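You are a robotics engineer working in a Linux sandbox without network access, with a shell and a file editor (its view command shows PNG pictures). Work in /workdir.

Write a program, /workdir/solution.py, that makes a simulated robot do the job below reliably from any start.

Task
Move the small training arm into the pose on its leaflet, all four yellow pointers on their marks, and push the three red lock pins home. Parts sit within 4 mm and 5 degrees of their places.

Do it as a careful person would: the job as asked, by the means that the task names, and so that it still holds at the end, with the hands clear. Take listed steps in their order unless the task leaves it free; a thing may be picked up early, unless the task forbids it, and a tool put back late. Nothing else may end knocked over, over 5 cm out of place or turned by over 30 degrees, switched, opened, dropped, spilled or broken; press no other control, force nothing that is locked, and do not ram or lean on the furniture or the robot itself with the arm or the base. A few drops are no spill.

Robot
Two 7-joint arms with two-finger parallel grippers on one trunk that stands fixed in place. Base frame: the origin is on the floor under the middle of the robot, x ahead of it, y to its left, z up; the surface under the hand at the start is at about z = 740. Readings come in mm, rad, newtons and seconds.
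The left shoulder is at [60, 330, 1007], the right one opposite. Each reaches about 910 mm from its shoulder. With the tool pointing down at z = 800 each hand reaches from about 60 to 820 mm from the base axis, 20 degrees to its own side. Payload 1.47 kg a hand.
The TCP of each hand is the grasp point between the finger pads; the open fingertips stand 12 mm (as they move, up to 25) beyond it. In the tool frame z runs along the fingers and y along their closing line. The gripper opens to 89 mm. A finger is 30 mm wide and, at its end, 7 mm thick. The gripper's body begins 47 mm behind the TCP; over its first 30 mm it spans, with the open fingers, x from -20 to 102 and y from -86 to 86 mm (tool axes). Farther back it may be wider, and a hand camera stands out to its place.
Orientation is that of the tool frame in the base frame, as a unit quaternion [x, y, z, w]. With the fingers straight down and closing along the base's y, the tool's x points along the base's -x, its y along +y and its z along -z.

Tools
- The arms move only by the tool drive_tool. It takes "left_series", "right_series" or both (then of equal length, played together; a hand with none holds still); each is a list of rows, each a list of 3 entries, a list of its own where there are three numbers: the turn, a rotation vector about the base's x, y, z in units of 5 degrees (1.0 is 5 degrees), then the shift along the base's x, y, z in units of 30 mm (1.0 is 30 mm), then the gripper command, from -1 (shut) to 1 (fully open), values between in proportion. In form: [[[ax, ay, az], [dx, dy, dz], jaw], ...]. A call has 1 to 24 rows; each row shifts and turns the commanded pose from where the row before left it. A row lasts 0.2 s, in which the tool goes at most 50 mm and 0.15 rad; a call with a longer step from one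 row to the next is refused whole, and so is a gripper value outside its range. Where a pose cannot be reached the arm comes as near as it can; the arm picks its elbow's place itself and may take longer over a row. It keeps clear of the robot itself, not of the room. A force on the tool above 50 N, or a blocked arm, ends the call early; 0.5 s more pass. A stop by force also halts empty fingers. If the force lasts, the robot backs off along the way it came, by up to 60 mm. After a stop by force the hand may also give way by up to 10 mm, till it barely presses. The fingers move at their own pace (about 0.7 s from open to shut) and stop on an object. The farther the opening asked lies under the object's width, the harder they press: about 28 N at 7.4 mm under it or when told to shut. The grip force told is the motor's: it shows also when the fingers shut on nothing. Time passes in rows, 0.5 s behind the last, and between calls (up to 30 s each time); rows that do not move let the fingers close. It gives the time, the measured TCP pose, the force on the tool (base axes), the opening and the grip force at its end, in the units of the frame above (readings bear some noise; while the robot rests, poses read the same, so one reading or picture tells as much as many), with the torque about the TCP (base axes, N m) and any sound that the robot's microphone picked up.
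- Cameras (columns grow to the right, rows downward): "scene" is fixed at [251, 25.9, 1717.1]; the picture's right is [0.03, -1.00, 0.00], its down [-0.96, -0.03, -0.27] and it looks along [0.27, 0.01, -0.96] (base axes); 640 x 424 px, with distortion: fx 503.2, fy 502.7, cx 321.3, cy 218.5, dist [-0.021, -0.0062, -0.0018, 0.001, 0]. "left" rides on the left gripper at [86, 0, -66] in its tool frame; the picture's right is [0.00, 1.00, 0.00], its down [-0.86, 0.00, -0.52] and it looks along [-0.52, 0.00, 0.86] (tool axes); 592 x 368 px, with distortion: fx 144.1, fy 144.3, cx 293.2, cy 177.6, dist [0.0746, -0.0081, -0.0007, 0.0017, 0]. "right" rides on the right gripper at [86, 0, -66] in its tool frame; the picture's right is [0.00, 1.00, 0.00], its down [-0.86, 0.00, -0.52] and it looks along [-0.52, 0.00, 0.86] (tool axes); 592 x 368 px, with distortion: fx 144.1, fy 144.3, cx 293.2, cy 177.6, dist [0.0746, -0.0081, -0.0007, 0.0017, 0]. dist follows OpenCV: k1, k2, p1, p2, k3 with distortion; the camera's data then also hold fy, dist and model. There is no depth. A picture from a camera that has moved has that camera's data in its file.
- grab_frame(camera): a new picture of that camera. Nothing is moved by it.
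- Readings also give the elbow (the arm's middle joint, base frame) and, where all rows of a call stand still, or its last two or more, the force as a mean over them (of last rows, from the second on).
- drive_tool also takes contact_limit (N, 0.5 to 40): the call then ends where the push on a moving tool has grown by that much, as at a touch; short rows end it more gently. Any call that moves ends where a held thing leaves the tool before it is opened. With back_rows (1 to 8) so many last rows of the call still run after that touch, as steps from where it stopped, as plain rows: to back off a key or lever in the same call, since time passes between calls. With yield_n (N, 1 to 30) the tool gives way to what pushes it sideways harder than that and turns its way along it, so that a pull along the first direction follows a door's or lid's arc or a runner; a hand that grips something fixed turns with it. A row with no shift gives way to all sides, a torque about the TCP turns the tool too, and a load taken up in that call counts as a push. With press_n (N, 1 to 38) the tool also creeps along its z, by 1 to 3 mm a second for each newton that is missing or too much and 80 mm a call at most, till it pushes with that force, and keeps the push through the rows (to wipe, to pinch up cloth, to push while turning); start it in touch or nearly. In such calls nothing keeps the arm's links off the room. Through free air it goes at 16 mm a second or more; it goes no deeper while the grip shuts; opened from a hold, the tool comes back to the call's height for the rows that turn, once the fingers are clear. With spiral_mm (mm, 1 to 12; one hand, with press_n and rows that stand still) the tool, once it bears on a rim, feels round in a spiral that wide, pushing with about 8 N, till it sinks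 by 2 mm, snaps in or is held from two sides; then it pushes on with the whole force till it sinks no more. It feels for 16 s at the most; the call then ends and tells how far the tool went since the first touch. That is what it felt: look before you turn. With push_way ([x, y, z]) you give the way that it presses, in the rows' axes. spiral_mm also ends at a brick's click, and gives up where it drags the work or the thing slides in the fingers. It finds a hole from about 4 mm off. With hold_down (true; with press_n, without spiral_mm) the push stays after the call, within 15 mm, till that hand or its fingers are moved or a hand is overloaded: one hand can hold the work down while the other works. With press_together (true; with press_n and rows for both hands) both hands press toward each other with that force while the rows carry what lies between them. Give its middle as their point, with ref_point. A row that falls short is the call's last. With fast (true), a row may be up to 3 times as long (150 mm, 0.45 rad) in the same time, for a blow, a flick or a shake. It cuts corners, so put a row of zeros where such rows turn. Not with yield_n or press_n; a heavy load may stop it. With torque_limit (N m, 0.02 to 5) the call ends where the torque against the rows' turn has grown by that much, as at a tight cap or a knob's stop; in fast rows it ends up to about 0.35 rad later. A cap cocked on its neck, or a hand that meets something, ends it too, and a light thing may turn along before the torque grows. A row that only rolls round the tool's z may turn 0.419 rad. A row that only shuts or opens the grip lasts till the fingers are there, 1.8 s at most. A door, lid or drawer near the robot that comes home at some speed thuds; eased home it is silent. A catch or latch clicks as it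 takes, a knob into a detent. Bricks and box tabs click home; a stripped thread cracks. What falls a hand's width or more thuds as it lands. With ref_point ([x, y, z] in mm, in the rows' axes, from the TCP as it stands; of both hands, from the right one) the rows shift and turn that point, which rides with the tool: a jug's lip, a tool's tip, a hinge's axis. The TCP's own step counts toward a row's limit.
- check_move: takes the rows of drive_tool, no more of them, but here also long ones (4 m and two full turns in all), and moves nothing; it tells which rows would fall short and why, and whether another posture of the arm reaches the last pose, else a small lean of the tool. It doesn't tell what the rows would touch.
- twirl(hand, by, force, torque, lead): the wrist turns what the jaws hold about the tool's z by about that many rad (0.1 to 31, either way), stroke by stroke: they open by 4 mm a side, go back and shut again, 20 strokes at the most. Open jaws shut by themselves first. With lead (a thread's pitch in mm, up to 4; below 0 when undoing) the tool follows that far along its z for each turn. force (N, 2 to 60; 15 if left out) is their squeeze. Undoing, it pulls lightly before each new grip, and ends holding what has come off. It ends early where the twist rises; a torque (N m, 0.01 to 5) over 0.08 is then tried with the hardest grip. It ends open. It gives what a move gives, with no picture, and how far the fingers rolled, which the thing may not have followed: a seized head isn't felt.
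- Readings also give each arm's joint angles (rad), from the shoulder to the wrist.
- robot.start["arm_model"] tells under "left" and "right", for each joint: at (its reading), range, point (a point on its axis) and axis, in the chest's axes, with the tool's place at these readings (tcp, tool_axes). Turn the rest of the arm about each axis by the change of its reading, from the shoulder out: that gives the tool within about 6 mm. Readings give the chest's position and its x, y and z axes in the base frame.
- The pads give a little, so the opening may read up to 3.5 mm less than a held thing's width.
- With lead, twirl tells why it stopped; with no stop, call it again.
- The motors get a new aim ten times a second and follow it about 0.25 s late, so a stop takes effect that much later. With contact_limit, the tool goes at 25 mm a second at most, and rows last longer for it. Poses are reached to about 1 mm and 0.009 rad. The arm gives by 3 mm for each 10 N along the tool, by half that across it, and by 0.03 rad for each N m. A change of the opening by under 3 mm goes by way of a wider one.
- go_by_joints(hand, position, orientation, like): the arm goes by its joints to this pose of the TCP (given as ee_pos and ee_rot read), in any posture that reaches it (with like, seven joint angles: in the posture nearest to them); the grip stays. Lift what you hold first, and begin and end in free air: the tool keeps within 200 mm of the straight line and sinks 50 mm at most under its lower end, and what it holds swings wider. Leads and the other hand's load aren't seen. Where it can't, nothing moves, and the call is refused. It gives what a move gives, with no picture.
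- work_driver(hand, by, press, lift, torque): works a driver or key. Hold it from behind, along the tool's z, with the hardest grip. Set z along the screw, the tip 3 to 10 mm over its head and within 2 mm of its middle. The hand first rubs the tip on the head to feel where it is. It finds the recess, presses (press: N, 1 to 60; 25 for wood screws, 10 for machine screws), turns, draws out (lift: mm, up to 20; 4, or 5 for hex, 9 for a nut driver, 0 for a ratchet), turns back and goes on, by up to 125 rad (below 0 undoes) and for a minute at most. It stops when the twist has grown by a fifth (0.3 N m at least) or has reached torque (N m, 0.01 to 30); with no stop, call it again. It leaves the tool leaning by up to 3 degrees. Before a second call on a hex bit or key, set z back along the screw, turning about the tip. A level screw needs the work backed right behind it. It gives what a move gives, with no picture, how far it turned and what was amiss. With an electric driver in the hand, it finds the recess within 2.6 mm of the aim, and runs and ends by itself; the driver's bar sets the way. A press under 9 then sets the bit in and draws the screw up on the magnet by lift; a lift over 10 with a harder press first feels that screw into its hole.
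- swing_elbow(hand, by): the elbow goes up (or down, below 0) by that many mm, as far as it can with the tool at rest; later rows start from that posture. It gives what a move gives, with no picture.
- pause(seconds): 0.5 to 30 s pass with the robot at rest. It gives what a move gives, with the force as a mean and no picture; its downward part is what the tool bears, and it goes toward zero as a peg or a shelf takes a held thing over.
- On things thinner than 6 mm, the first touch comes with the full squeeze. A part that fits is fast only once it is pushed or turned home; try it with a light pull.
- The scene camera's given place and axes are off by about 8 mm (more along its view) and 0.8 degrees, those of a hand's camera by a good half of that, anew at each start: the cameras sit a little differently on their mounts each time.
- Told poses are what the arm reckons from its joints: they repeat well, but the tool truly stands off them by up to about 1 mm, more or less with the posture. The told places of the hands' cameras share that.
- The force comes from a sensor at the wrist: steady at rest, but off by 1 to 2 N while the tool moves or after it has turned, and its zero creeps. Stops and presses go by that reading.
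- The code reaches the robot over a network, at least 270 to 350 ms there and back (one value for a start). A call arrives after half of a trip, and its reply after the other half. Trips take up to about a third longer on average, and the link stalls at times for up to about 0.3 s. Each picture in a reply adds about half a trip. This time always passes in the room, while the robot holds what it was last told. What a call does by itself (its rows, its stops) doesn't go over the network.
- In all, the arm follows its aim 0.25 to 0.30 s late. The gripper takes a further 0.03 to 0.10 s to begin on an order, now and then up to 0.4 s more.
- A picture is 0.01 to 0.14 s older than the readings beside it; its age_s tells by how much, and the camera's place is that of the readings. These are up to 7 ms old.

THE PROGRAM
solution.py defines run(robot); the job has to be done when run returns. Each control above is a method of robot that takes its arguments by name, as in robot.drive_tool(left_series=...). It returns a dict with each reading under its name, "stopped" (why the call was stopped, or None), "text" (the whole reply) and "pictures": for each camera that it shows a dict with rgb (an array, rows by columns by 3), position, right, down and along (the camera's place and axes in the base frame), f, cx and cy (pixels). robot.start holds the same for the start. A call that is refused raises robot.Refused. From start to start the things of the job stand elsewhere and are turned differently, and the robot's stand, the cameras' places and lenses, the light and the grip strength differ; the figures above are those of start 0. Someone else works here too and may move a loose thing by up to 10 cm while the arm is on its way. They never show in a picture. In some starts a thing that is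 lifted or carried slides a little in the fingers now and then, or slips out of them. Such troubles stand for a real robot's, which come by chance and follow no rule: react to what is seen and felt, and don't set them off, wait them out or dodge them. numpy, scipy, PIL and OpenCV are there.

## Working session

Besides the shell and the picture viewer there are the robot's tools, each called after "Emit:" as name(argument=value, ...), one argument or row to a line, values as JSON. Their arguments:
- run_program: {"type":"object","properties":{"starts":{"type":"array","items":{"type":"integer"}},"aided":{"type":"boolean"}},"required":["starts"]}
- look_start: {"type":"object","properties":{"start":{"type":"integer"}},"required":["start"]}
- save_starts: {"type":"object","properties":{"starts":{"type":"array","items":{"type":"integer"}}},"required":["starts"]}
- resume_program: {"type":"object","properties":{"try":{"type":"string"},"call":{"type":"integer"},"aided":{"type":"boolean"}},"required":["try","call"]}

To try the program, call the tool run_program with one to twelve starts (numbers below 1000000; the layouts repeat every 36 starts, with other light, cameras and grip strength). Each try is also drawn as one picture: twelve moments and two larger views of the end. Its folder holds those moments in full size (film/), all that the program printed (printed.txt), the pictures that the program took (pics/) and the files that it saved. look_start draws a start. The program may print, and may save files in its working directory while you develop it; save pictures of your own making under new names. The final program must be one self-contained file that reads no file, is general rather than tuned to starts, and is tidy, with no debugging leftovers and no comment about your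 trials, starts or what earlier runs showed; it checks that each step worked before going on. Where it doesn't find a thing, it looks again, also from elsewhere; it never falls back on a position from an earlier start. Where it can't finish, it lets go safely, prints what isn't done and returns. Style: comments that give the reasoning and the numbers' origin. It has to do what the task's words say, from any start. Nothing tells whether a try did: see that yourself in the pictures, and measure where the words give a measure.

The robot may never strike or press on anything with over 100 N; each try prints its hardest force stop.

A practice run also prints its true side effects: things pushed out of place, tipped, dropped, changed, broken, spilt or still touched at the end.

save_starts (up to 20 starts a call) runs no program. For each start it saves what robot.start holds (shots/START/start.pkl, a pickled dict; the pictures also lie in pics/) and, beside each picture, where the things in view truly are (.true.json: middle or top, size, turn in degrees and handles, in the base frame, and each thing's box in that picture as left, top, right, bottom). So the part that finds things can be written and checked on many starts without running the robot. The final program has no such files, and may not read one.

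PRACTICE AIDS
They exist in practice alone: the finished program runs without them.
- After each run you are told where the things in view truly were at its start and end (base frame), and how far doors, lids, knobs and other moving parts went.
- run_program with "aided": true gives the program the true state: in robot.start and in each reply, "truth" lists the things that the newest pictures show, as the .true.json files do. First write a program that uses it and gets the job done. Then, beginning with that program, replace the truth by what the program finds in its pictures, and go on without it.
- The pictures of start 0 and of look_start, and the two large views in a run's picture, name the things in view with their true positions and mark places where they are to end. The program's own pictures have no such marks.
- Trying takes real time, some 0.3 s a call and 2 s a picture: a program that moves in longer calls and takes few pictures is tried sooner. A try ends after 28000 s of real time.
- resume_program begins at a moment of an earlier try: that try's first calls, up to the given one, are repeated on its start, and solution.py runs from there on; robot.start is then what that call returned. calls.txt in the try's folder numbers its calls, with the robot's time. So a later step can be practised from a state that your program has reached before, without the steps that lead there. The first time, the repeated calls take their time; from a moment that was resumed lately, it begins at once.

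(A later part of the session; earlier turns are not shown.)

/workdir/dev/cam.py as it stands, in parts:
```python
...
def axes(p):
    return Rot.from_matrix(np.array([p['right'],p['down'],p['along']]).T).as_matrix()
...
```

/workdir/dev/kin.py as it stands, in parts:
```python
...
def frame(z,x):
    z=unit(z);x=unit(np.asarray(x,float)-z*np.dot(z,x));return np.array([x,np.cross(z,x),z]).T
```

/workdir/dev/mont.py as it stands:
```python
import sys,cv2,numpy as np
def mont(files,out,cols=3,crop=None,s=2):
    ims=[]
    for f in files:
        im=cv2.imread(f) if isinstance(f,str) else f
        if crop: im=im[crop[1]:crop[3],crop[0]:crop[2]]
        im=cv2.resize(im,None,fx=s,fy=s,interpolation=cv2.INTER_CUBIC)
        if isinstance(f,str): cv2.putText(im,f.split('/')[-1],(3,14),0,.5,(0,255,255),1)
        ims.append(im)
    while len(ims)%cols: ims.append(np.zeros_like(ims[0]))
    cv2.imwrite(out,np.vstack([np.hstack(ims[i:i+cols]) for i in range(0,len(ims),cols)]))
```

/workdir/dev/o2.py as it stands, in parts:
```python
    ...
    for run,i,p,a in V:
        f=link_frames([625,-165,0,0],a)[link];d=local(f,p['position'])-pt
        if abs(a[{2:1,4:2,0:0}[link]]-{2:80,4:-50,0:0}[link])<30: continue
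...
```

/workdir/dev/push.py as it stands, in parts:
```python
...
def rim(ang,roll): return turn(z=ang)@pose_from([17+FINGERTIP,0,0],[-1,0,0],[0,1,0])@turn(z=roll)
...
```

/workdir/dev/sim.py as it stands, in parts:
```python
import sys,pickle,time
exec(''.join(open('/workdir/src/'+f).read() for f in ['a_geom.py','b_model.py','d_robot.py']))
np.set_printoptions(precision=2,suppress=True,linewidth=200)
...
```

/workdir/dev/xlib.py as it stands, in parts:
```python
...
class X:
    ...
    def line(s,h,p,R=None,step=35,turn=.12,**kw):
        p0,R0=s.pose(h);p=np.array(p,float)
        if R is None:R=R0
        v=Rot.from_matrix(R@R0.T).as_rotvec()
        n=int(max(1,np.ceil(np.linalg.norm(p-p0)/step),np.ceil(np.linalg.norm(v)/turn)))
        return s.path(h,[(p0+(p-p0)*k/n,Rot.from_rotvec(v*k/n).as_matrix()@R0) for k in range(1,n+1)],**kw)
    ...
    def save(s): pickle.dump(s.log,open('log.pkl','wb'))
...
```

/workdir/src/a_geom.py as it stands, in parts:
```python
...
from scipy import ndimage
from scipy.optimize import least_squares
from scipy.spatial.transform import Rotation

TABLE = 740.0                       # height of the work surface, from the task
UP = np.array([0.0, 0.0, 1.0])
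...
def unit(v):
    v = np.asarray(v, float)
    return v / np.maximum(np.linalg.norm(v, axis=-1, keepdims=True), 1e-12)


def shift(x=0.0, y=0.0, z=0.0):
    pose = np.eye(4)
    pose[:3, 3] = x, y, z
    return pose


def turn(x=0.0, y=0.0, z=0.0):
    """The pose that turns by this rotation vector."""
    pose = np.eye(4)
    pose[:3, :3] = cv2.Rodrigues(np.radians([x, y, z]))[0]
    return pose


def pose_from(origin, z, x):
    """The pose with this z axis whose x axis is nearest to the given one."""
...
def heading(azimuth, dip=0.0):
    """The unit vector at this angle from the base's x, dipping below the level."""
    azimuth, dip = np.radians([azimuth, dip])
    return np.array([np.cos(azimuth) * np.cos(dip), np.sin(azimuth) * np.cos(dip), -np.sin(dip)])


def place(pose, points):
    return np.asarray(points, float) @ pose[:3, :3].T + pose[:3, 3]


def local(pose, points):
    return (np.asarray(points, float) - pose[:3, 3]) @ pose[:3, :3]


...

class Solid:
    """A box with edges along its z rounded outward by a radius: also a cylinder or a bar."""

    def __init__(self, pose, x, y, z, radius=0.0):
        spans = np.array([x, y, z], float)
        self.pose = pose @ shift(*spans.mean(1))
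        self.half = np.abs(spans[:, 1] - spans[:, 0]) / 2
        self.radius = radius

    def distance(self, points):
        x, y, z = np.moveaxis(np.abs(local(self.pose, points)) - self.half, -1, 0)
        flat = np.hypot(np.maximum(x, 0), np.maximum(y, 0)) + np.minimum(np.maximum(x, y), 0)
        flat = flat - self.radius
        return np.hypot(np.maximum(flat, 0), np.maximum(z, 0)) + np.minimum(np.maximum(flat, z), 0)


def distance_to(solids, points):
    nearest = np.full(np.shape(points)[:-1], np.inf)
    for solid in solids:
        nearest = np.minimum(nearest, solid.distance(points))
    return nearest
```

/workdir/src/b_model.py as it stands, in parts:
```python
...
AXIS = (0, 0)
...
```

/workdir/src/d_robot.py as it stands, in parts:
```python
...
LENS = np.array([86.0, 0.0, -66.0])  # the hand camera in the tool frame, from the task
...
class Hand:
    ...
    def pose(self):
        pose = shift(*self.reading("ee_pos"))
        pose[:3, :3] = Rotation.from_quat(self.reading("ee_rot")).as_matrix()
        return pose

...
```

```bash
cd /workdir && python - <<'E'
s=open('src/a_geom.py').read()
a=s.index('class Solid:');b=s.index('def distance_to')
s=s[:a]+'''class Solid:
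    """A box with its edges along z rounded outward by a radius: also a cylinder or a bar.

    Its look, if it has one, is the mix of red, green and blue that is higher on it than beside it.
    """

    def __init__(self, pose, x, y, z, radius=0.0, look=None):
        spans = np.array([x, y, z], float)
        self.pose = pose @ shift(*spans.mean(1))
        self.half = np.abs(spans[:, 1] - spans[:, 0]) / 2
        self.radius, self.look = radius, look

    def distance(self, points):
        x, y, z = np.moveaxis(np.abs(local(self.pose, points)) - self.half, -1, 0)
        flat = np.hypot(np.maximum(x, 0), np.maximum(y, 0)) + np.minimum(np.maximum(x, y), 0)
        flat = flat - self.radius
        return np.hypot(np.maximum(flat, 0), np.maximum(z, 0)) + np.minimum(np.maximum(flat, z), 0)

    def surface(self, spots, normals, beyond=0.0):
        """Points on the wall: from spots of the box (-1 to 1 on each axis) out along normals."""
        return place(self.pose, spots * self.half + (self.radius + beyond) * normals)

    def outline(self, eye):
        """The spots and normals of points along the outline that this eye sees."""
        eye = local(self.pose, eye)
        count = int(7 * np.sqrt(self.radius))       # small rounds are sampled more densely
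        normals = [heading(360 * (i + 0.5) / count) for i in range(count)]
        spots = [np.sign(normal) for normal in normals]
        for axis, side in itertools.product((0, 1), (-1, 1)):
            for part in np.linspace(-0.8, 0.8, int(self.half[1 - axis] / 2)):
                normals.append(side * np.eye(3)[axis])
                spots.append(normals[-1] + part * np.eye(3)[1 - axis])
        spots, normals = np.array(spots), np.array(normals)
        # Where the wall faces the eye, the outline runs along the far face's rim.
        facing = np.sum((eye - spots * self.half) * normals, 1) - self.radius
        spots[:, 2] = -np.sign(facing) * np.sign(eye[2])
        aside = np.hypot(eye[0], eye[1])
        if not self.half[:2].any() and aside > self.radius:
            # A cylinder also shows the two lines at which the sight grazes its wall.
            bearing, spread = np.degrees([np.arctan2(eye[1], eye[0]), np.arccos(self.radius / aside)])
            parts = np.linspace(-0.8, 0.8, int(self.half[2] / 2))
            for side in (-1, 1):
                spots = np.vstack([spots, parts[:, None] * UP])
                normals = np.vstack([normals, *[heading(bearing + side * spread)] * len(parts)])
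        return spots, normals


'''+s[b:]
open('src/a_geom.py','w').write(s)
E
cat > src/c_vision.py <<'E'
# ---------------------------------------------------------------- pictures

class View:
    """One picture with its camera."""

    def __init__(self, camera, picture, opening=None):
        self.camera = camera
        self.rgb = picture["rgb"].astype(np.float32)
        self.told = pose_from(picture["position"], picture["along"], np.array(picture["right"]))
        self.focus = np.array([picture["f"], picture.get("fy", picture["f"])])
        self.middle = np.array([picture["cx"], picture["cy"]])
        self.bend = np.array(picture.get("dist", np.zeros(5)), float)
        self.pose = self.told
        self.opening = opening

    def mount(self, error):
        """Corrects the camera's told pose by a shift and a turn in its own axes."""
        self.pose = self.told @ shift(*error[:3]) @ turn(*error[3:])
        return self

    def pixels(self, points):
        """Where the points show; far outside the picture for those out of the lens's field."""
        x, y, depth = np.moveaxis(local(self.pose, points), -1, 0)
        x, y = x / np.maximum(depth, 1e-3), y / np.maximum(depth, 1e-3)
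        k1, k2, p1, p2 = self.bend[:4]
        r2 = x * x + y * y
        gain = 1 + k1 * r2 + k2 * r2 * r2
        bent = np.stack([x * gain + 2 * p1 * x * y + p2 * (r2 + 2 * x * x),
                         y * gain + 2 * p2 * x * y + p1 * (r2 + 2 * y * y)], -1)
        # Beyond the picture's corners the distortion's formula folds back inward.
        return np.where(r2[..., None] < 5, bent * self.focus + self.middle, -1000)

    def on_level(self, pixel, height):
        """The point at this height that a pixel shows."""
        ray = cv2.undistortPoints(((pixel - self.middle) / self.focus)[None], np.eye(3), self.bend)
        eye, ray = self.pose[:3, 3], self.pose[:3, :3] @ [*ray.ravel(), 1]
        return eye + ray * (height - eye[2]) / min(ray[2], -1e-3)

    def colours(self, pixels):
        where = np.moveaxis(pixels[..., ::-1], -1, 0)
        return np.stack([ndimage.map_coordinates(self.rgb[..., i], where, order=1, mode="nearest")
                         for i in range(3)], -1)

    def shows(self, pixels):
        """Which pixels lie in the picture, and not on the camera's own gripper."""
        free = np.ones(self.rgb.shape[:2], np.uint8)
        if self.opening is not None:
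            tool = self.told @ np.linalg.inv(LENS)
            inner = self.opening / 2 - 2
            boxes = [((-18, 18), (inner, inner + 18), (-25, 28)),       # finger
                     ((-22, 22), (inner, inner + 55), (-55, -12)),      # its levers
                     ((-30, 30), (0, 55), (-52, -45))]                  # the gripper's body
            for box, side in itertools.product(boxes, (-1, 1)):
                corners = np.array(list(itertools.product(*box))) * [1, side, 1]
                corners = self.pixels(place(tool, corners))
                cv2.fillConvexPoly(free, cv2.convexHull(corners[corners[:, 0] > -999].astype(np.int32)), 0)
        return ndimage.map_coordinates(free, np.moveaxis(pixels[..., ::-1], -1, 0), order=0) > 0

    def hidden(self, points, solids):
        """Which points have a solid in their line of sight, tried at growing steps."""
        steps = 0.6 + np.arange(30) ** 1.55
        sight = points[:, None] + steps[:, None] * unit(self.pose[:3, 3] - points)[:, None]
        return distance_to(solids, sight).min(1) < -0.1

    def edges(self, pixels, across, looks, reach):
        """How many pixels along `across` the steepest fall of each look lies, and how steep it is."""
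        steps = np.arange(-np.ceil(reach.max()) - 1, np.ceil(reach.max()) + 1.1, 0.5)
        along = across[:, ::-1] * [1, -1]
        lines = pixels[:, None] + steps[:, None] * across[:, None]
        colours = sum(self.colours(lines + aside * along[:, None]) for aside in (-0.8, 0, 0.8)) / 3
        fall = -2 * ndimage.gaussian_filter1d(np.sum(colours * looks[:, None], 2), 1.2, order=1)
        # Of two like edges the nearer one is taken.
        peaks = (fall[:, 1:-1] >= fall[:, :-2]) & (fall[:, 1:-1] >= fall[:, 2:])
        worth = peaks * fall[:, 1:-1] * np.maximum(0, 1 - (steps[1:-1] / (reach[:, None] + 0.5)) ** 2)
        best = worth.argmax(1)
        before, top, after = (fall[np.arange(len(best)), best + i] for i in range(3))
        summit = 0.25 * (after - before) / np.maximum(2 * top - before - after, 1e-6)
        return steps[best + 1] + np.clip(summit, -0.25, 0.25), np.where(worth.max(1) > 0, top, 0)


def fit(views, model, guess, doubt, reach, hiders=()):
    """The numbers at which a model's outlines lie best on the edges in the views.

    model(numbers) gives the solids and mounts the views' cameras. doubt is the guess's covariance,
    and edges are first sought `reach` mm to each side. Gives the numbers, their covariance, and
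    for each solid how many points of its outline were in sight and how many lay on an edge.
    """
    numbers, prior = np.array(guess, float), np.linalg.inv(doubt)
    nudge = 0.01
    for span in [*np.geomspace(reach, 1.5, 2 + int(2 * np.log(reach))), 1.5]:
        solids = model(numbers)
        shown = [i for i, solid in enumerate(solids) if solid.look is not None]
        outlines = [[solids[i].outline(view.pose[:3, 3]) for i in shown] for view in views]

        def drawn(at, beyond=0.0):
            shapes = model(at)
            points = [np.vstack([shapes[i].surface(*line, beyond) for i, line in zip(shown, lines)])
                      for lines in outlines]
            return points, [view.pixels(p) for view, p in zip(views, points)]

        nudged = [drawn(numbers + nudge * axis)[1] for axis in np.eye(len(numbers))]
        outside = drawn(numbers, 0.5)[1]
        owners, slopes, offsets, scales, weights = [], [], [], [], []
        for k, (view, points, pixels) in enumerate(zip(views, *drawn(numbers))):
            owner = np.repeat(shown, [len(spots) for spots, _ in outlines[k]])
            seen = view.shows(pixels) & ~view.hidden(points, [*solids, *hiders])
            ...
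E
echo
```

```text
(no output)
```

```bash
cd /workdir && python - <<'E'
s=open('src/a_geom.py').read()
a=s.index('    def surface(self');b=s.index('def distance_to')
s=s[:a]+'''    def outline(self, eye):
        """Points of the outline that this eye sees, in the solid's own axes.

        Each is a spot of the box (-1 to 1 on each axis), the wall's normal and the outline's course.
        """
        eye = local(self.pose, eye)
        count = int(7 * np.sqrt(self.radius))       # small rounds are sampled more densely
        normals = [heading(360 * (i + 0.5) / count) for i in range(count)]
        spots = [np.sign(normal) for normal in normals]
        for axis, side in itertools.product((0, 1), (-1, 1)):
            for part in evenly(self.half[1 - axis] / 2):
                normals.append(side * np.eye(3)[axis])
                spots.append(normals[-1] + part * np.eye(3)[1 - axis])
        spots, normals = np.array(spots), np.array(normals)
        # Where the wall faces the eye, the outline runs along the far face's rim.
        facing = np.sum((eye - spots * self.half) * normals, 1) - self.radius
        spots[:, 2] = -np.sign(facing) * np.sign(eye[2])
        points = list(zip(spots, normals, np.cross(UP, normals)))
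        aside = np.hypot(eye[0], eye[1])
        if not self.half[:2].any() and aside > self.radius:
            # A cylinder also shows the two lines at which the sight grazes its wall.
            for side, part in itertools.product((-1, 1), evenly(self.half[2] / 2)):
                bearing = np.arctan2(eye[1], eye[0]) + side * np.arccos(self.radius / aside)
                points.append((part * UP, heading(np.degrees(bearing)), UP))
        return points


'''+s[b:]
s=s.replace('''class Solid:''','''def evenly(count):
    """The middles of so many equal parts of the span from -1 to 1."""
    count = int(count)
    return [(2 * i + 1) / count - 1 for i in range(count)]


class Solid:''')
s=s.replace("from scipy.optimize import least_squares\n","")
open('src/a_geom.py','w').write(s)
s=open('src/c_vision.py').read()
s=s[:s.index('def fit(')]+'''class Trace:
    """The points of the solids' outlines that a view shows, each with the nearest edge."""

    FAINTEST = 2.5                  # grey levels a pixel; less is the camera's grain

    def __init__(self, view, solids, hiders, reach):
        self.view = view
        rows = [(i, *point) for i, solid in enumerate(solids) if solid.look is not None
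                for point in solid.outline(view.pose[:3, 3])]
        columns = [np.array(column) for column in zip(*rows)]
        self.owner, self.spots, self.normals, _ = columns
        points = self.points(solids)
        seen = view.shows(view.pixels(points))
        seen[seen] = ~view.hidden(points[seen], [*solids, *hiders])
        self.owner, self.spots, self.normals, course = (column[seen] for column in columns)
        points = points[seen]
        self.pixels = view.pixels(points)
        across = unit(view.pixels(points + 0.1 * course) - self.pixels)[:, ::-1] * [1, -1]
        outward = np.sum(across * (view.pixels(points + 0.1 * self.turned(solids, self.normals)) - self.pixels), 1)
'''
s=s[:s.index('class Trace')]+'''class Trace:
    """The points of the solids' outlines that a view shows, each with the nearest edge."""

    def __init__(self, view, solids, hiders, reach):
        rows = [(i, *point) for i, solid in enumerate(solids) if solid.look is not None
                for point in solid.outline(view.pose[:3, 3])]
        columns = [np.array(column) for column in zip(*rows)]
        self.owner, self.spots, self.normals, _ = columns
        points = self.points(solids)
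        seen = view.shows(view.pixels(points))
        seen[seen] = ~view.hidden(points[seen], [*solids, *hiders])
        self.owner, self.spots, self.normals, course = (column[seen] for column in columns)
        self.view, self.pixels = view, view.pixels(points[seen])
        ahead, outward = (view.pixels(self.points(solids, 0.1 * way)) - self.pixels
                          for way in (course, self.normals))
        across = unit(ahead)[:, ::-1] * [1, -1]
        self.across = across * np.sign(np.sum(across * outward, 1, keepdims=True))
        self.reach = np.clip(reach * view.focus[0] / local(view.pose, points[seen])[:, 2], 1.5, 25)
        looks = np.array([solids[i].look for i in self.owner]).reshape(-1, 3)
        self.offset, steepness = view.edges(self.pixels, self.across, looks, self.reach)
        # Falls under 2 grey levels a pixel are the camera's grain; from 6 on an edge is plain.
        self.trust = np.clip((steepness - 2) / 4, 0, 1)

    def points(self, solids, beyond=0.0):
        poses, halves, radii = (np.array(values)[self.owner] for values in
                                zip(*[(s.pose, s.half, [s.radius]) for s in solids]))
        inside = self.spots * halves + radii * self.normals + beyond
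        return (poses[:, :3, :3] @ inside[..., None])[..., 0] + poses[:, :3, 3]

    def moved(self, solids):
        """By how many pixels the outlines move outward with the solids in these other places."""
        return np.sum((self.view.pixels(self.points(solids)) - self.pixels) * self.across, 1)


class Fit:
    """The numbers at which a model's outlines lie best on the edges in the views.

    model(numbers) gives the solids and may correct the views' cameras. doubt is the covariance of
    the guess, and edges are first sought `reach` mm to each side.
    """

    EDGE_ERROR = 1.2                # pixels; generous, since neighbouring points err alike

    def __init__(self, views, model, guess, doubt, reach, hiders=()):
        numbers, prior = np.array(guess, float), np.linalg.inv(doubt)
        for span in np.geomspace(reach, 2, int(2 + 2 * np.log(reach))):
            solids = model(numbers)
            traces = [Trace(view, solids, hiders, span) for view in views]
            offset, trust, width, self.owner = (
                np.concatenate([getattr(trace, name) for trace in traces])
                for name in ("offset", "trust", "reach", "owner"))
            slopes = np.empty((len(offset), len(numbers)))
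            for i, nudge in enumerate(0.01 * np.eye(len(numbers))):
                solids = model(numbers + nudge)
                slopes[:, i] = np.concatenate([trace.moved(solids) for trace in traces]) / 0.01
            left = offset
            # Weights that fall off ever faster drop the edges that belong to something else.
            for share in (1.0, 0.6, 0.4, 0.25, 0.25):
                weighted = slopes.T * trust / (1 + (left / (share * width)) ** 2) ** 1.5 / self.EDGE_ERROR ** 2
                self.doubt = np.linalg.inv(prior + weighted @ slopes)
                change = self.doubt @ (weighted @ offset + prior @ (guess - numbers))
                left = offset - slopes @ change
            numbers = numbers + change
        model(numbers)
        self.numbers = numbers
        self.on_edge = (trust > 0.3) & (np.abs(left) < 0.5 * width)

    def share(self, *solids):
        """Which part of the outline in sight lies on edges, of these solids or of all."""
        counted = np.isin(self.owner, solids) | (not solids)
        return self.on_edge[counted].sum() / max(counted.sum(), 10)


'''
s=s.replace("np.ceil(reach.max())","np.ceil(reach.max(initial=1))").replace("tool = self.told @ np.linalg.inv(LENS)","tool = self.told @ np.linalg.inv(CAMERA)")
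s=s.replace("class View:","""# The hand camera in the tool frame, from the task.
CAMERA = pose_from([86, 0, -66], [-0.52, 0, 0.86], [0, 1, 0])


class View:""")
open('src/c_vision.py','w').write(s)
s=open('dev/sim.py').read().replace("'b_model.py',","'b_model.py','c_vision.py',")
open('dev/sim.py','w').write(s)
E
cat > dev/geo.py <<'E'
from sim import *
from mont import *
import os
DARK=-np.ones(3)/3;LIGHT=-DARK;WARM=np.array([.7,0,-.7]);GREY=np.array([.7,0,-1])
P0=dict(dr=100,dz0=41,dz1=49,hr=3.3,mk=95.3,t0=54,t1=86,tw=12,tz0=50,tz1=55,tb=80,tbz=61,sh=92,ul=115,fl=100,drum=38,dw=16,pw=12,pz=20,hub=9.5,hz=24,br=7,bz=26,bx=28,bh=3.2,fw=11,fz=15,wr=24,ww=11,whz=18.8,whr=9.5,c1=45,cw=11,cz=11,m1=0,m2=0,m3=0,mr=35,mw=22,cp=68,cpw=6)
def parts(stand,ang,g):
    g=type('G',(),g)
    base=shift(stand[0],stand[1],TABLE+stand[2])@turn(z=stand[3]-135);tb=base@turn(z=ang[0])
    ho=tb@turn(z=135)@pose_from([0,0,g.sh],[1,0,0],[0,1,0]);up=ho@turn(z=ang[1]);fo=up@shift(g.ul)@turn(z=ang[2]);cl=fo@shift(g.fl)@turn(z=ang[3])
    def D(f,x,z,r,look=None): return Solid(f,(x,x),AXIS,z,r,look)
    return dict(foot=Solid(base@turn(z=45),(-65,65),(-65,65),(0,10),10),dial=D(base,0,(g.dz0,g.dz1),g.dr,GREY),hole=D(base,g.tb,(g.dz1,g.dz1),g.hr,DARK),mark=D(base,g.mk,(g.dz1,g.dz1),3,WARM),
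     disc=D(tb,0,(49,53),60),tab=Solid(tb,(g.t0,g.t1),(-g.tw,g.tw),(g.tz0,g.tz1),0,WARM),nose=Solid(tb,(g.t1-1,g.t1+3),(-g.tw,g.tw),(g.tz0-1,g.tz1+1)),tbush=D(tb,g.tb,(55,g.tbz-1),7),thole=D(tb,g.tb,(g.tbz-1,g.tbz-1),g.bh,DARK),
     hous=D(ho,0,(-g.dw,g.dw),g.drum),hous2=Solid(ho,(-38,38),(-39,0),(-16,16)),
     m1=D(ho@turn(z=-15+g.m1),g.mr,(-g.dw,-g.dw),2.3,WARM),
     p1=Solid(up,(0,30),AXIS,(-g.pz,-g.pz+2),g.pw,LIGHT),p2=Solid(up,(g.ul-30,g.ul),AXIS,(-g.pz,-g.pz+2),g.pw,LIGHT),pm=Solid(up,(30,g.ul-30),(-13,13),(-g.pz-1,20)),
     h1=D(up,0,(-g.hz,-g.pz),g.hub,DARK),h2=D(up,g.ul,(-g.hz,-g.pz),g.hub,DARK),
     b1=D(up,g.bx,(-g.bz,-g.pz),g.br,WARM),b2=D(up,g.ul-g.bx,(-g.bz,-g.pz),g.br,WARM),
     ed=D(fo,0,(-g.dw,g.dw),g.drum,DARK),m2=D(fo@turn(z=-45+g.m2),g.mr,(-g.dw,-g.dw),2.3,WARM),
     f1=Solid(fo,(20,g.fl-20),(-12,12),(-g.fz-1,15)),f2=Solid(fo,(g.fl-20,g.fl),AXIS,(-g.fz,-g.fz+2),g.fw,LIGHT),h3=D(fo,g.fl,(-g.whz,-g.fz),g.whr,DARK),
     wd=D(cl,0,(-g.ww,g.ww),g.wr,DARK),m3=D(cl@turn(z=150+g.m3),g.mw,(-g.ww,-g.ww),2.3,WARM),
     cb=Solid(cl,(20,g.c1),(-g.cw,g.cw),(-g.cz,g.cz),0,WARM),cp=Solid(cl,(40,g.cp),(-g.cpw,g.cpw),(-g.cz,g.cz),0,WARM))
def load(runs):
    V=[]
    for run in runs:
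        for i,(cam,r) in enumerate(pickle.load(open(f'../runs/{run}_start0/log.pkl','rb'))):
            if cam!='right':continue
            n={t['name']:t for t in r.get('truth',[])}
            try:a=[n[k]['now'] for k in ['training arm turntable','blue upper arm','green forearm','orange claw']]
            except: continue
            v=View('right',r['pictures']['right'],float(r.get('opening',89 if run=='004' else 0)));v.a=tuple(a);v.name=f'{run}.{i}';V.append(v)
    return V
def draw(v,solids,s=3,reach=2.5,half=100):
    t=Trace(v,solids,[],reach)
    im=cv2.resize(v.rgb[...,::-1].astype(np.uint8),None,fx=s,fy=s,interpolation=cv2.INTER_CUBIC)
    for p,a,o,w in zip(t.pixels,t.across,t.offset,t.trust):
        f=lambda q:tuple(((q+.5)*s-.5).round().astype(int).tolist())
        if w>.3: cv2.line(im,f(p),f(p+a*o),(0,255,255),1)
        cv2.circle(im,f(p),1,(0,255,0) if w>.3 else (255,0,255),-1)
    c=np.median(t.pixels,0) if len(t.pixels) else v.middle
    c=np.clip(c,half,np.array(v.rgb.shape[1::-1])-half).astype(int)
    return im[(c[1]-half)*s:(c[1]+half)*s,(c[0]-half)*s:(c[0]+half)*s]
if __name__=='__main__':
    V=load(['004','009'])+load(['008'])[::3]+load(['010'])[5:7];print(len(V))
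    K=list(P0);x0=np.r_[[-4.8,.5,.45,0,.66,.33],[625,-165,0,0],list(P0.values())];sd=np.r_[[5]*3,[1]*3,1,1,.01,1,[3]*len(K)];x=x0.copy()
    def mod(x,v): v.mount(x[:6]);return list(parts(x[6:10],v.a,dict(zip(K,x[10:]))).values())
    names=list(parts(x[6:10],V[0].a,P0))
    for reach in (4,3,2.5,2,2):
        H=np.diag(sd**-2.);gg=H@(x0-x);st=[]
        for v in V:
            t=Trace(v,mod(x,v),[],reach)
            if len(t.owner)<20: continue
            J=np.array([t.moved(mod(x+d,v)) for d in np.eye(len(x))*.01]).T/.01
            w=t.trust/(1+(t.offset/(.4*t.reach))**2)**1.5/.5**2
            N=J[:,:3];A=np.linalg.inv((N.T*w)@N+np.eye(3)/.4**2);B=(J.T*w)@N
            H+=(J.T*w)@J-B@A@B.T;gg+=(J.T*w)@t.offset-B@A@(N.T*w)@t.offset;st.append((t.owner,t.offset,t.trust));v.j=A@(N.T*w)@t.offset
        x+=np.linalg.solve(H,gg)
    print(x[:10]);e=np.sqrt(np.diag(np.linalg.inv(H)))
    print(' '.join(f'{k}={a:.1f}({b:.1f})' for k,a,b in zip(K,x[10:],e[10:])))
    o,r,w=map(np.concatenate,zip(*st))
    for i,n in enumerate(names):
        m=o==i
        if m.any(): print(n,m.sum(),'found %.2f in %.2f mad %.2f'%((w[m]>.3).mean(),((w[m]>.3)&(abs(r[m])<.8)).mean(),np.median(abs(r[m&(w>.3)]))),end=' | ')
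    print('jitter',np.std([v.j for v in V if hasattr(v,'j')],0))
    np.save('geo.npy',x)
    mont([draw(v,mod(x,v)) for v in V if v.name in('004.4','004.6','004.15','009.13','009.15','009.18')],'/tmp/a.png',3,None,1)
E
cd dev && time python geo.py
```

```text
51
[  -3.82    0.59    0.57    0.13    0.49    0.09  624.94 -164.6     0.      0.17]
dr=99.7(0.1) dz0=38.1(0.3) dz1=50.0(0.1) hr=3.3(0.0) mk=95.6(0.1) t0=55.6(0.1) t1=86.0(3.0) tw=11.7(0.1) tz0=53.3(0.2) tz1=57.2(0.2) tb=80.6(0.1) tbz=62.1(0.1) sh=91.9(0.1) ul=114.9(0.1) fl=99.8(0.1) drum=35.7(0.0) dw=18.1(0.0) pw=11.9(0.0) pz=22.1(0.0) hub=9.4(0.0) hz=23.6(0.0) br=6.8(0.0) bz=27.0(0.0) bx=28.0(0.0) bh=3.3(0.0) fw=11.2(0.0) fz=15.8(0.0) wr=24.7(0.0) ww=12.0(0.0) whz=18.0(0.1) whr=9.2(0.0) c1=44.9(0.1) cw=10.3(0.1) cz=11.4(0.1) m1=-0.4(0.1) m2=4.6(0.1) m3=-0.6(0.2) mr=33.5(0.0) mw=22.2(0.1) cp=71.5(0.1) cpw=6.8(0.1)
dial 1683 found 0.88 in 0.83 mad 0.19 | hole 172 found 0.99 in 0.84 mad 0.33 | mark 258 found 0.90 in 0.45 mad 0.80 | tab 484 found 0.95 in 0.59 mad 0.56 | thole 264 found 1.00 in 0.72 mad 0.48 | m1 352 found 0.91 in 0.47 mad 0.75 | p1 725 found 0.84 in 0.61 mad 0.42 | p2 653 found 0.92 in 0.52 mad 0.64 | h1 619 found 0.84 in 0.69 mad 0.30 | h2 521 found 0.99 in 0.88 mad 0.30 | b1 459 found 0.98 in 0.80 mad 0.33 | b2 549 found 0.99 in 0.81 mad 0.36 | ed 1209 found 0.98 in 0.77 mad 0.31 | m2 294 found 0.98 in 0.62 mad 0.58 | f2 613 found 0.89 in 0.68 mad 0.35 | h3 755 found 0.84 in 0.68 mad 0.28 | wd 1157 found 0.99 in 0.87 mad 0.22 | m3 79 found 1.00 in 0.89 mad 0.39 | cb 411 found 0.86 in 0.78 mad 0.25 | cp 413 found 0.96 in 0.88 mad 0.21 | jitter [0.2  0.14 0.17]
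real	0m16.193s
user	0m26.274s
sys	0m0.232s
```

View /tmp/a.png

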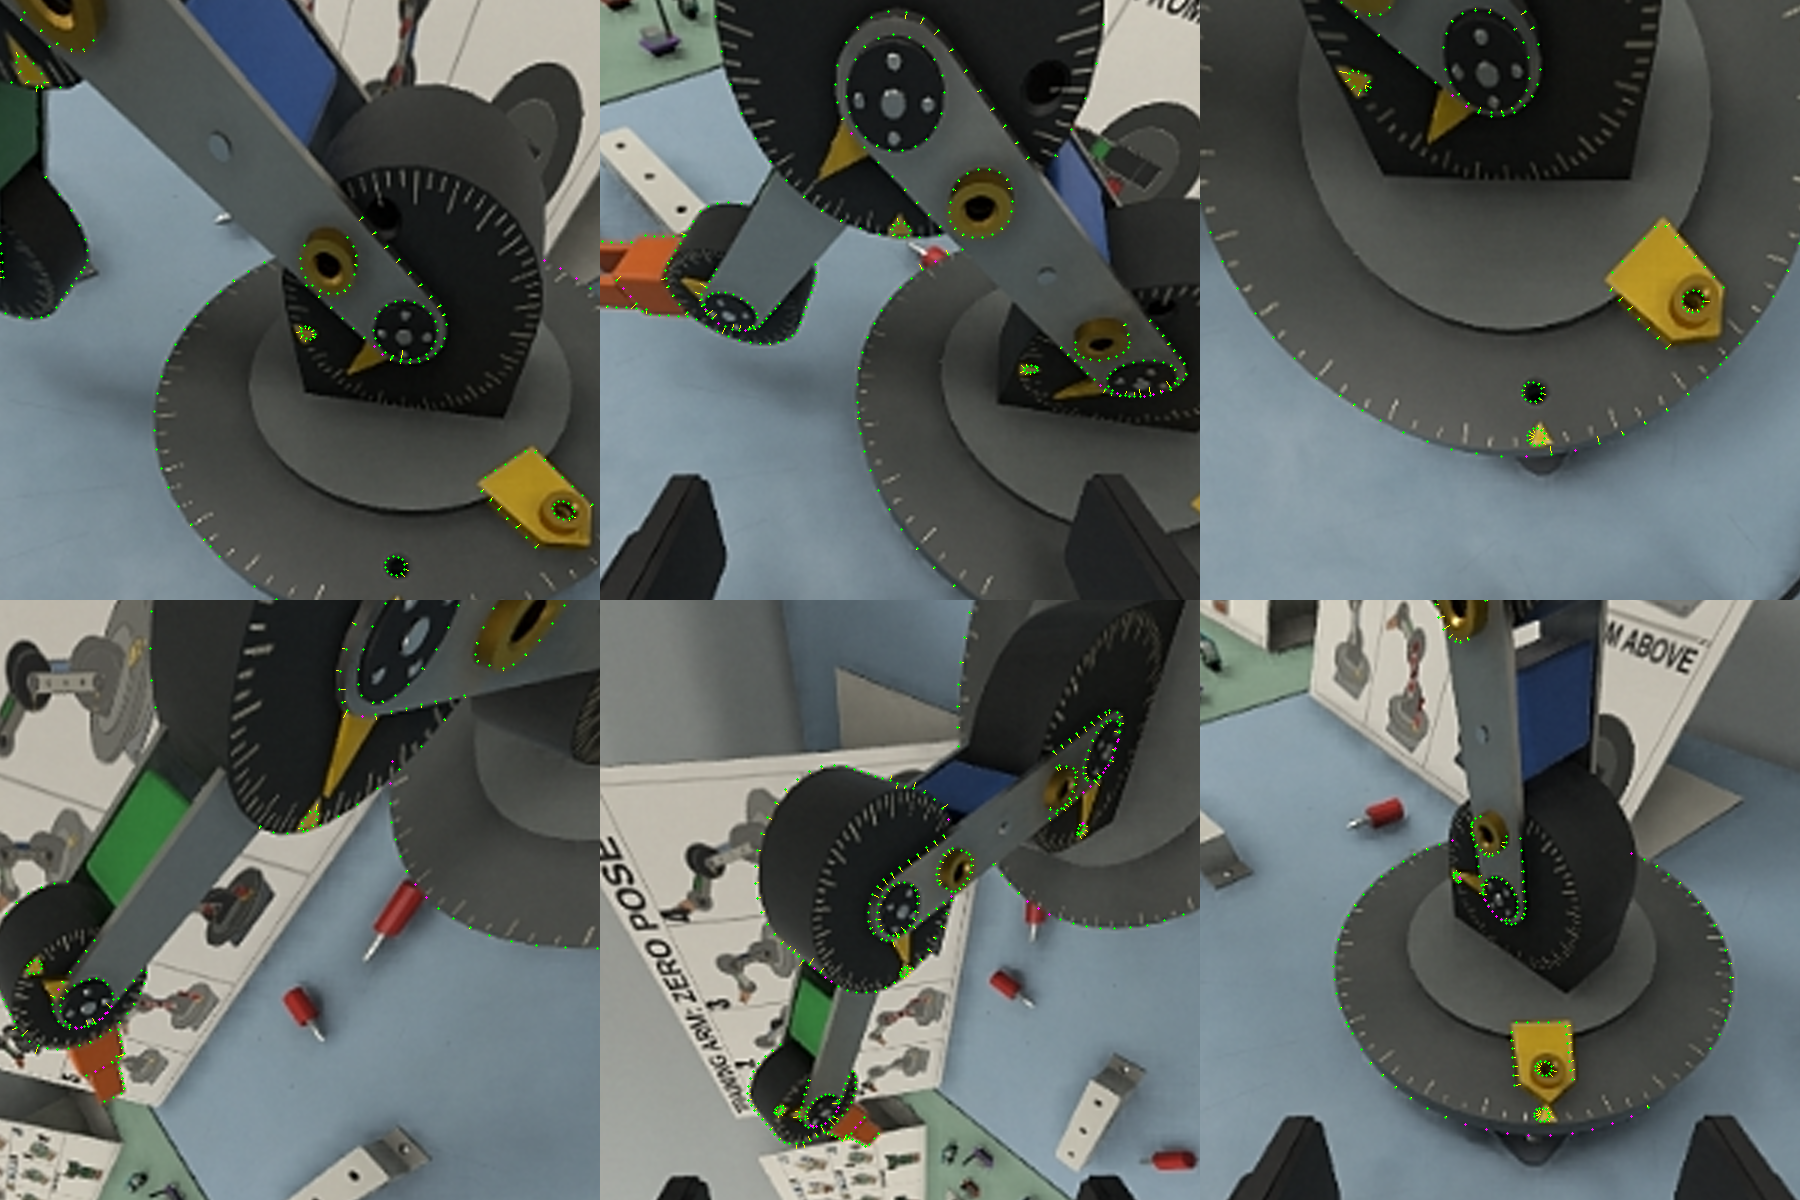

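```bash
cd /workdir/dev && python - <<'E'
import re
s=open('geo.py').read()
s=re.sub(r'P0=dict\(.*\)\n','P0=dict(dr=100,dz0=38,dz1=50,hr=3.3,mk=95.6,t0=55,t1=84,tw=12,tz0=53,tz1=57,tb=80,tbz=62,sh=92,ul=115,fl=100,drum=36,dw=18,pw=12,pz=22,hub=9.5,hz=24,br=7,bz=27,bx=28,bh=3.3,fw=11,fz=16,wr=25,ww=12,whz=18,whr=9.3,c1=45,cw=10,cz=11.4,m1=0,m2=5,m3=0,mr=33.5,mw=22,cp=72,cpw=7,k1=75,k2=50,kr=28,ks=3.5,tb2=80,dsr=60,dsz=54)\n',s)
s=s.replace("     m1=D(ho","     k1=D(ho@turn(z=g.k1),g.kr,(-g.dw,-g.dw),g.ks,DARK),k2=D(fo@turn(z=180+g.k2),g.kr,(-g.dw,-g.dw),g.ks,DARK),m1=D(ho").replace("hole=D(base,g.tb,","hole=D(base,g.tb2,").replace("D(tb,0,(49,53),60)","D(tb,0,(g.dsz,g.dsz),g.dsr,LIGHT)").replace("g.dw),g.drum),","g.dw),g.drum,DARK),").replace("(-38,38),(-39,0),(-16,16)","(-37,37),(-39,0),(-17.9,19)")
open('geo.py','w').write(s)
E
OMP_NUM_THREADS=1 python geo.py
```

```text
51
[  -3.81    0.63    0.57    0.14    0.48    0.11  624.96 -164.59    0.      0.16]
dr=99.8(0.1) dz0=38.2(0.3) dz1=50.0(0.1) hr=3.3(0.0) mk=95.6(0.1) t0=55.3(0.1) t1=84.0(3.0) tw=12.0(0.1) tz0=55.5(0.2) tz1=56.7(0.2) tb=80.5(0.1) tbz=62.0(0.1) sh=92.1(0.1) ul=114.7(0.1) fl=99.8(0.1) drum=35.8(0.0) dw=18.1(0.0) pw=11.8(0.0) pz=22.3(0.0) hub=9.5(0.0) hz=23.6(0.0) br=6.9(0.0) bz=27.1(0.0) bx=28.0(0.0) bh=3.2(0.0) fw=11.2(0.0) fz=15.8(0.0) wr=24.7(0.0) ww=12.0(0.0) whz=17.9(0.1) whr=9.2(0.0) c1=44.9(0.1) cw=10.3(0.1) cz=11.4(0.1) m1=-1.0(0.1) m2=4.8(0.1) m3=-0.7(0.2) mr=33.2(0.0) mw=22.2(0.1) cp=71.6(0.1) cpw=6.8(0.1) k1=75.1(0.2) k2=48.7(0.1) kr=28.2(0.0) ks=3.8(0.0) tb2=80.8(0.1) dsr=62.5(0.0) dsz=55.5(0.1)
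dial 1683 found 0.88 in 0.83 mad 0.19 | hole 180 found 0.97 in 0.81 mad 0.30 | mark 264 found 0.88 in 0.46 mad 0.78 | disc 1149 found 0.96 in 0.92 mad 0.17 | tab 519 found 0.99 in 0.74 mad 0.41 | thole 264 found 1.00 in 0.70 mad 0.46 | hous 1118 found 0.83 in 0.28 mad 1.10 | k1 191 found 0.96 in 0.51 mad 0.69 | k2 171 found 0.98 in 0.59 mad 0.58 | m1 350 found 0.87 in 0.43 mad 0.82 | p1 734 found 0.84 in 0.65 mad 0.43 | p2 654 found 0.92 in 0.51 mad 0.67 | h1 617 found 0.85 in 0.70 mad 0.34 | h2 519 found 0.99 in 0.83 mad 0.34 | b1 459 found 0.97 in 0.77 mad 0.34 | b2 550 found 0.99 in 0.78 mad 0.39 | ed 1250 found 0.98 in 0.74 mad 0.36 | m2 293 found 0.99 in 0.70 mad 0.47 | f2 642 found 0.87 in 0.66 mad 0.36 | h3 753 found 0.85 in 0.67 mad 0.29 | wd 1158 found 0.99 in 0.87 mad 0.24 | m3 79 found 1.00 in 0.89 mad 0.32 | cb 411 found 0.86 in 0.78 mad 0.25 | cp 414 found 0.96 in 0.87 mad 0.21 | jitter [0.2  0.14 0.16]
```

```bash
cd /workdir && cat > src/b_model.py <<'E'
# ---------------------------------------------------------------- the things of the job
# Their sizes were measured by fitting these shapes to close pictures from many sides.

DARK = -np.ones(3) / 3
LIGHT = -DARK
WARM = np.array([0.7, 0.0, -0.7])   # yellow, brass and orange against grey or blue
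GREY = np.array([0.7, 0.0, -1.0])   # the dial against the blue mat or white paper
RED = np.array([1.0, -0.5, -0.5])

JOINT_NAMES = ("turntable", "shoulder", "elbow", "wrist")   # in the leaflet's order
ON_MARKS = np.array([0.0, 75.0, -50.0, -60.0])  # where each scale carries its yellow mark
JOINT_RANGES = [(-60, 60), (30, 120), (-105, 20), (-80, 80)]

# The frames of the base and the turntable stand on the table, with x toward the yellow mark and
# the yellow pointer. A link's frame has x along the link and z along its joint's axis, pointing
# into the face that carries the scales and the bushes.
BASE, TURNTABLE, HOUSING, UPPER_ARM, FOREARM, CLAW = range(6)
AXIS = (0, 0)
ARM_PARTS = {                       # link, spans along x, y and z, radius, look
    "foot": (BASE, AXIS, AXIS, (0, 38), 75),
    "dial": (BASE, AXIS, AXIS, (38, 50), 100, GREY),
    "dial hole": (BASE, (80.5, 80.5), AXIS, (50, 50), 3.3, DARK),
    "dial mark": (BASE, (95.6, 95.6), AXIS, (50, 50), 3, WARM),
    "disc": (TURNTABLE, AXIS, AXIS, (55.5, 55.5), 62.5, LIGHT),
    "pointer": (TURNTABLE, (55, 84), (-12, 12), (55, 57), 0, WARM),
    "pointer's nose": (TURNTABLE, (83, 87), (-12, 12), (52, 58), 0),
    "pointer's bush": (TURNTABLE, (80.5, 80.5), AXIS, (57, 61), 7),
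    "pointer's hole": (TURNTABLE, (80.5, 80.5), AXIS, (61, 61), 3.2, DARK),
    "shoulder drum": (HOUSING, AXIS, AXIS, (-18, 18), 36),
    "shoulder block": (HOUSING, (-36, 36), (-37, 0), (-18, 18), 0),
    "shoulder plate": (UPPER_ARM, (0, 30), AXIS, (-22.3, -20.3), 11.8, LIGHT),
    "shoulder hub": (UPPER_ARM, AXIS, AXIS, (-23.6, -22.3), 9.5, DARK),
    "shoulder bush": (UPPER_ARM, (28, 28), AXIS, (-27, -22.3), 7, WARM),
    "upper arm": (UPPER_ARM, (30, 85), (-12.5, 12.5), (-23, 23), 0),
    "elbow plate": (UPPER_ARM, (85, 115), AXIS, (-22.3, -20.3), 11.8, LIGHT),
    "elbow hub": (UPPER_ARM, (115, 115), AXIS, (-23.6, -22.3), 9.5, DARK),
    "elbow bush": (UPPER_ARM, (87, 87), AXIS, (-27, -22.3), 7, WARM),
    "elbow drum": (FOREARM, AXIS, AXIS, (-18, 18), 36, DARK),
    "elbow mark": (FOREARM, (25.5, 25.5), (-21.4, -21.4), (-18, -18), 2.3, WARM),
    "forearm": (FOREARM, (20, 80), (-12, 12), (-16.5, 16.5), 0),
    "wrist plate": (FOREARM, (80, 100), AXIS, (-15.8, -13.8), 11.2, LIGHT),
    "wrist hub": (FOREARM, (100, 100), AXIS, (-17.9, -15.8), 9.2, DARK),
    "wrist drum": (CLAW, AXIS, AXIS, (-12, 12), 24.8, DARK),
    "wrist mark": (CLAW, (-19.2, -19.2), (11.1, 11.1), (-12, -12), 2.3, WARM),
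    "claw": (CLAW, (20, 45), (-10.2, 10.2), (-11.4, 11.4), 0, WARM),
    "prongs": (CLAW, (40, 72), (-7, 7), (-11.4, 11.4), 0, WARM),
}

# A pin's frame lies where its head meets its shank, with x toward the tip.
HEAD_RADIUS, HEAD_LENGTH, SHANK_LENGTH = 8.0, 28.0, 20.0
# The frames of pins that are home. The turntable is locked first, as the push on the other two
# pins would turn it; the lower of those comes next, while there is room above it for the fingers.
SEATS = {
    "turntable": (TURNTABLE, pose_from([80.5, 0, 62], [1, 0, 0], -UP)),
    "shoulder": (UPPER_ARM, pose_from([28, 0, -27], [1, 0, 0], UP)),
    "elbow": (UPPER_ARM, pose_from([87, 0, -27], [1, 0, 0], UP)),
}


def link_frames(stand, angles):
    """The frames of the training arm. Its stand is x, y, the rise over the table and the yaw.

    At a yaw of 0 the posed arm points along y, and the dial's mark lies 135 degrees right of x.
    """
    upright = shift(stand[0], stand[1], TABLE + stand[2]) @ turn(z=stand[3])
    base = upright @ turn(z=-135)
    spin = turn(z=angles[0])
    housing = upright @ spin @ pose_from([0, 0, 92], [1, 0, 0], [0, 1, 0])
    upper_arm = housing @ turn(z=angles[1])
    forearm = upper_arm @ shift(115) @ turn(z=angles[2])
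    claw = forearm @ shift(100) @ turn(z=angles[3])
    return np.array([base, base @ spin, housing, upper_arm, forearm, claw])


def arm_solids(stand, angles):
    frames = link_frames(stand, angles)
    return [Solid(frames[link], *shape) for link, *shape in ARM_PARTS.values()]


def pin_head(pin):
    return Solid(pin @ turn(y=90), AXIS, AXIS, (-HEAD_LENGTH, 0), HEAD_RADIUS, RED)


E
cat > src/c2_find.py <<'E'
# ---------------------------------------------------------------- finding things

def tint(colours, mix):
    """A mix of red, green and blue as a share of the brightness, so that shade hardly matters."""
    return colours @ np.asarray(mix, np.float32) / (colours.sum(-1) + 30)


def summed(views, points, measure):
    """The sum, over the views that show each point, of a measure of its colour."""
    total = 0.0
    for view in views:
        pixels = view.pixels(points)
        total = total + view.shows(pixels) * measure(view.colours(pixels))
    return total


def grid(*axes):
    return np.array(list(itertools.product(*axes)), float)


def find_dial(views):
    """The middle of the grey dial: where a circle of its size has a rim all round."""
    middles = grid(range(400, 900, 6), range(-550, 350, 6), [TABLE + 46])
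    ring = np.array([heading(azimuth) for azimuth in range(0, 360, 15)])
    rim = 0.0
    for view in views:
        inner, outer = (view.pixels(middles[:, None] + radius * ring) for radius in (91, 112))
        fall = (view.colours(inner) - view.colours(outer)) @ GREY
        rim = rim + view.shows(inner) * view.shows(outer) * np.clip(fall / 25, -1, 1)
    return middles[rim.sum(1).argmax(), :2]


def find_angles(views, stand):
    """Rough joint angles: those that put the coloured parts on their colours."""
    def yellow(c):
        return np.clip(np.minimum(tint(c, WARM), tint(c, (0, 1, -1))) / 0.25, 0, 1)

    def green(c):
        return np.clip(np.minimum(tint(c, (-1, 1, 0)), tint(c, (0, 1, -1))) / 0.15, 0, 1)

    def orange(c):
        return np.clip(np.minimum(tint(c, (1, -1, 0)), 3 * tint(c, (0, 1, -1))) / 0.2, 0, 1)

    def black(c):
        return np.clip((120 - c.max(-1)) / 60, 0, 1)

    def score(frames, link, spots, measure):
        points = np.array([place(frame[link], spots) for frame in frames])
        return summed(views, points, measure).mean(-1)

    tried = [np.arange(low, high + 1, 4) for low, high in JOINT_RANGES]
    frames = [link_frames(stand, [angle, 0, 0, 0]) for angle in tried[0]]
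    first = tried[0][score(frames, TURNTABLE, grid((60, 70, 80), (-8, 0, 8), [57]), yellow).argmax()]
    pairs = grid(tried[1], tried[2])
    frames = [link_frames(stand, [first, *pair, 0]) for pair in pairs]
    ring = np.array([heading(azimuth) for azimuth in range(0, 360, 45)])
    claws = [place(turn(z=angle), grid((32, 42, 60), (-5, 5), (-8, 8))) for angle in tried[3]]
    links = (score(frames, FOREARM, 29 * ring, black) + score(frames, CLAW, 19 * ring, black)
             + score(frames, FOREARM, grid((45, 55, 65), [9], (-6, 6)), green))
    total = links[:, None] + score(frames, CLAW, claws, orange)
    pair, last = np.unravel_index(total.argmax(), total.shape)
    return np.array([first, *pairs[pair], tried[3][last]])


def find_leaflet(views, stand):
    """A frame on the leaflet's foot, x pointing behind it: the line where blue mat meets paper."""
    def paper(c):
        return np.clip(tint(c, (1, 0, -1)) / 0.06 + 1.5, 0, 1) * np.clip(c.min(-1) / 60 - 1, 0, 1)

    feet = [shift(stand[0] + back, stand[1] + 200, TABLE) @ turn(z=yaw)
            for back, yaw in grid(range(50, 300, 4), range(-12, 13, 2))]
    before, behind = (
        summed(views, np.array([place(foot, grid(xs, range(-80, 200, 10), [0])) for foot in feet]), paper)
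        for xs in ((-14, -6), (3, 7)))
    return feet[(behind - 2 * before).mean(1).argmax()]


E
sed -i "s/'c_vision.py',/'c_vision.py','c2_find.py',/" dev/sim.py
cat > dev/t2.py <<'E'
from sim import *
import json
for s in range(24):
    d=pickle.load(open(f'../shots/{s}/start.pkl','rb'));n={}
    for c in('scene','left','right'):
        n.update({x['name']:x for x in json.load(open(f'../shots/{s}/pics/000_{c}.true.json'))['things']})
    b=np.array(n['training arm turntable']['pivot'][:2]);t=time.time()
    V=[View(c,d['pictures'][c],89) for c in('right','left')]
    st=np.r_[find_dial(V),0,0];a=find_angles(V,st)
    def model(x):
        V[0].mount(x[8:14]);V[1].mount(x[14:]);return arm_solids(x[:4],x[4:8])
    f=Fit(V,model,np.r_[st,a,np.zeros(12)],np.diag([8,8,1,5,6,8,10,15]+[3,3,3,.5,.5,.5]*2)**2,10)
    L=find_leaflet(V,f.numbers[:4]);lf=n.get('leaflet')
    print(s,st[:2]-b,a,f.numbers[:2]-b,f.numbers[3:8].round(1),'%.2f'%f.share(),local(L,lf['centre']).round(0)[0],round(np.degrees(np.arctan2(L[1,0],L[0,0])))-lf['yaw']-90,'%.1f'%(time.time()-t))
E
cd dev; export OMP_NUM_THREADS=1; python t2.py
```

```text
Traceback (most recent call last):
  File "/workdir/dev/t2.py", line 14, in <module>
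    print(s,st[:2]-b,a,f.numbers[:2]-b,f.numbers[3:8].round(1),'%.2f'%f.share(),local(L,lf['centre']).round(0)[0],round(np.degrees(np.arctan2(L[1,0],L[0,0])))-lf['yaw']-90,'%.1f'%(time.time()-t))
                                                                                        ~~^^^^^^^^^^
TypeError: 'NoneType' object is not subscriptable
```

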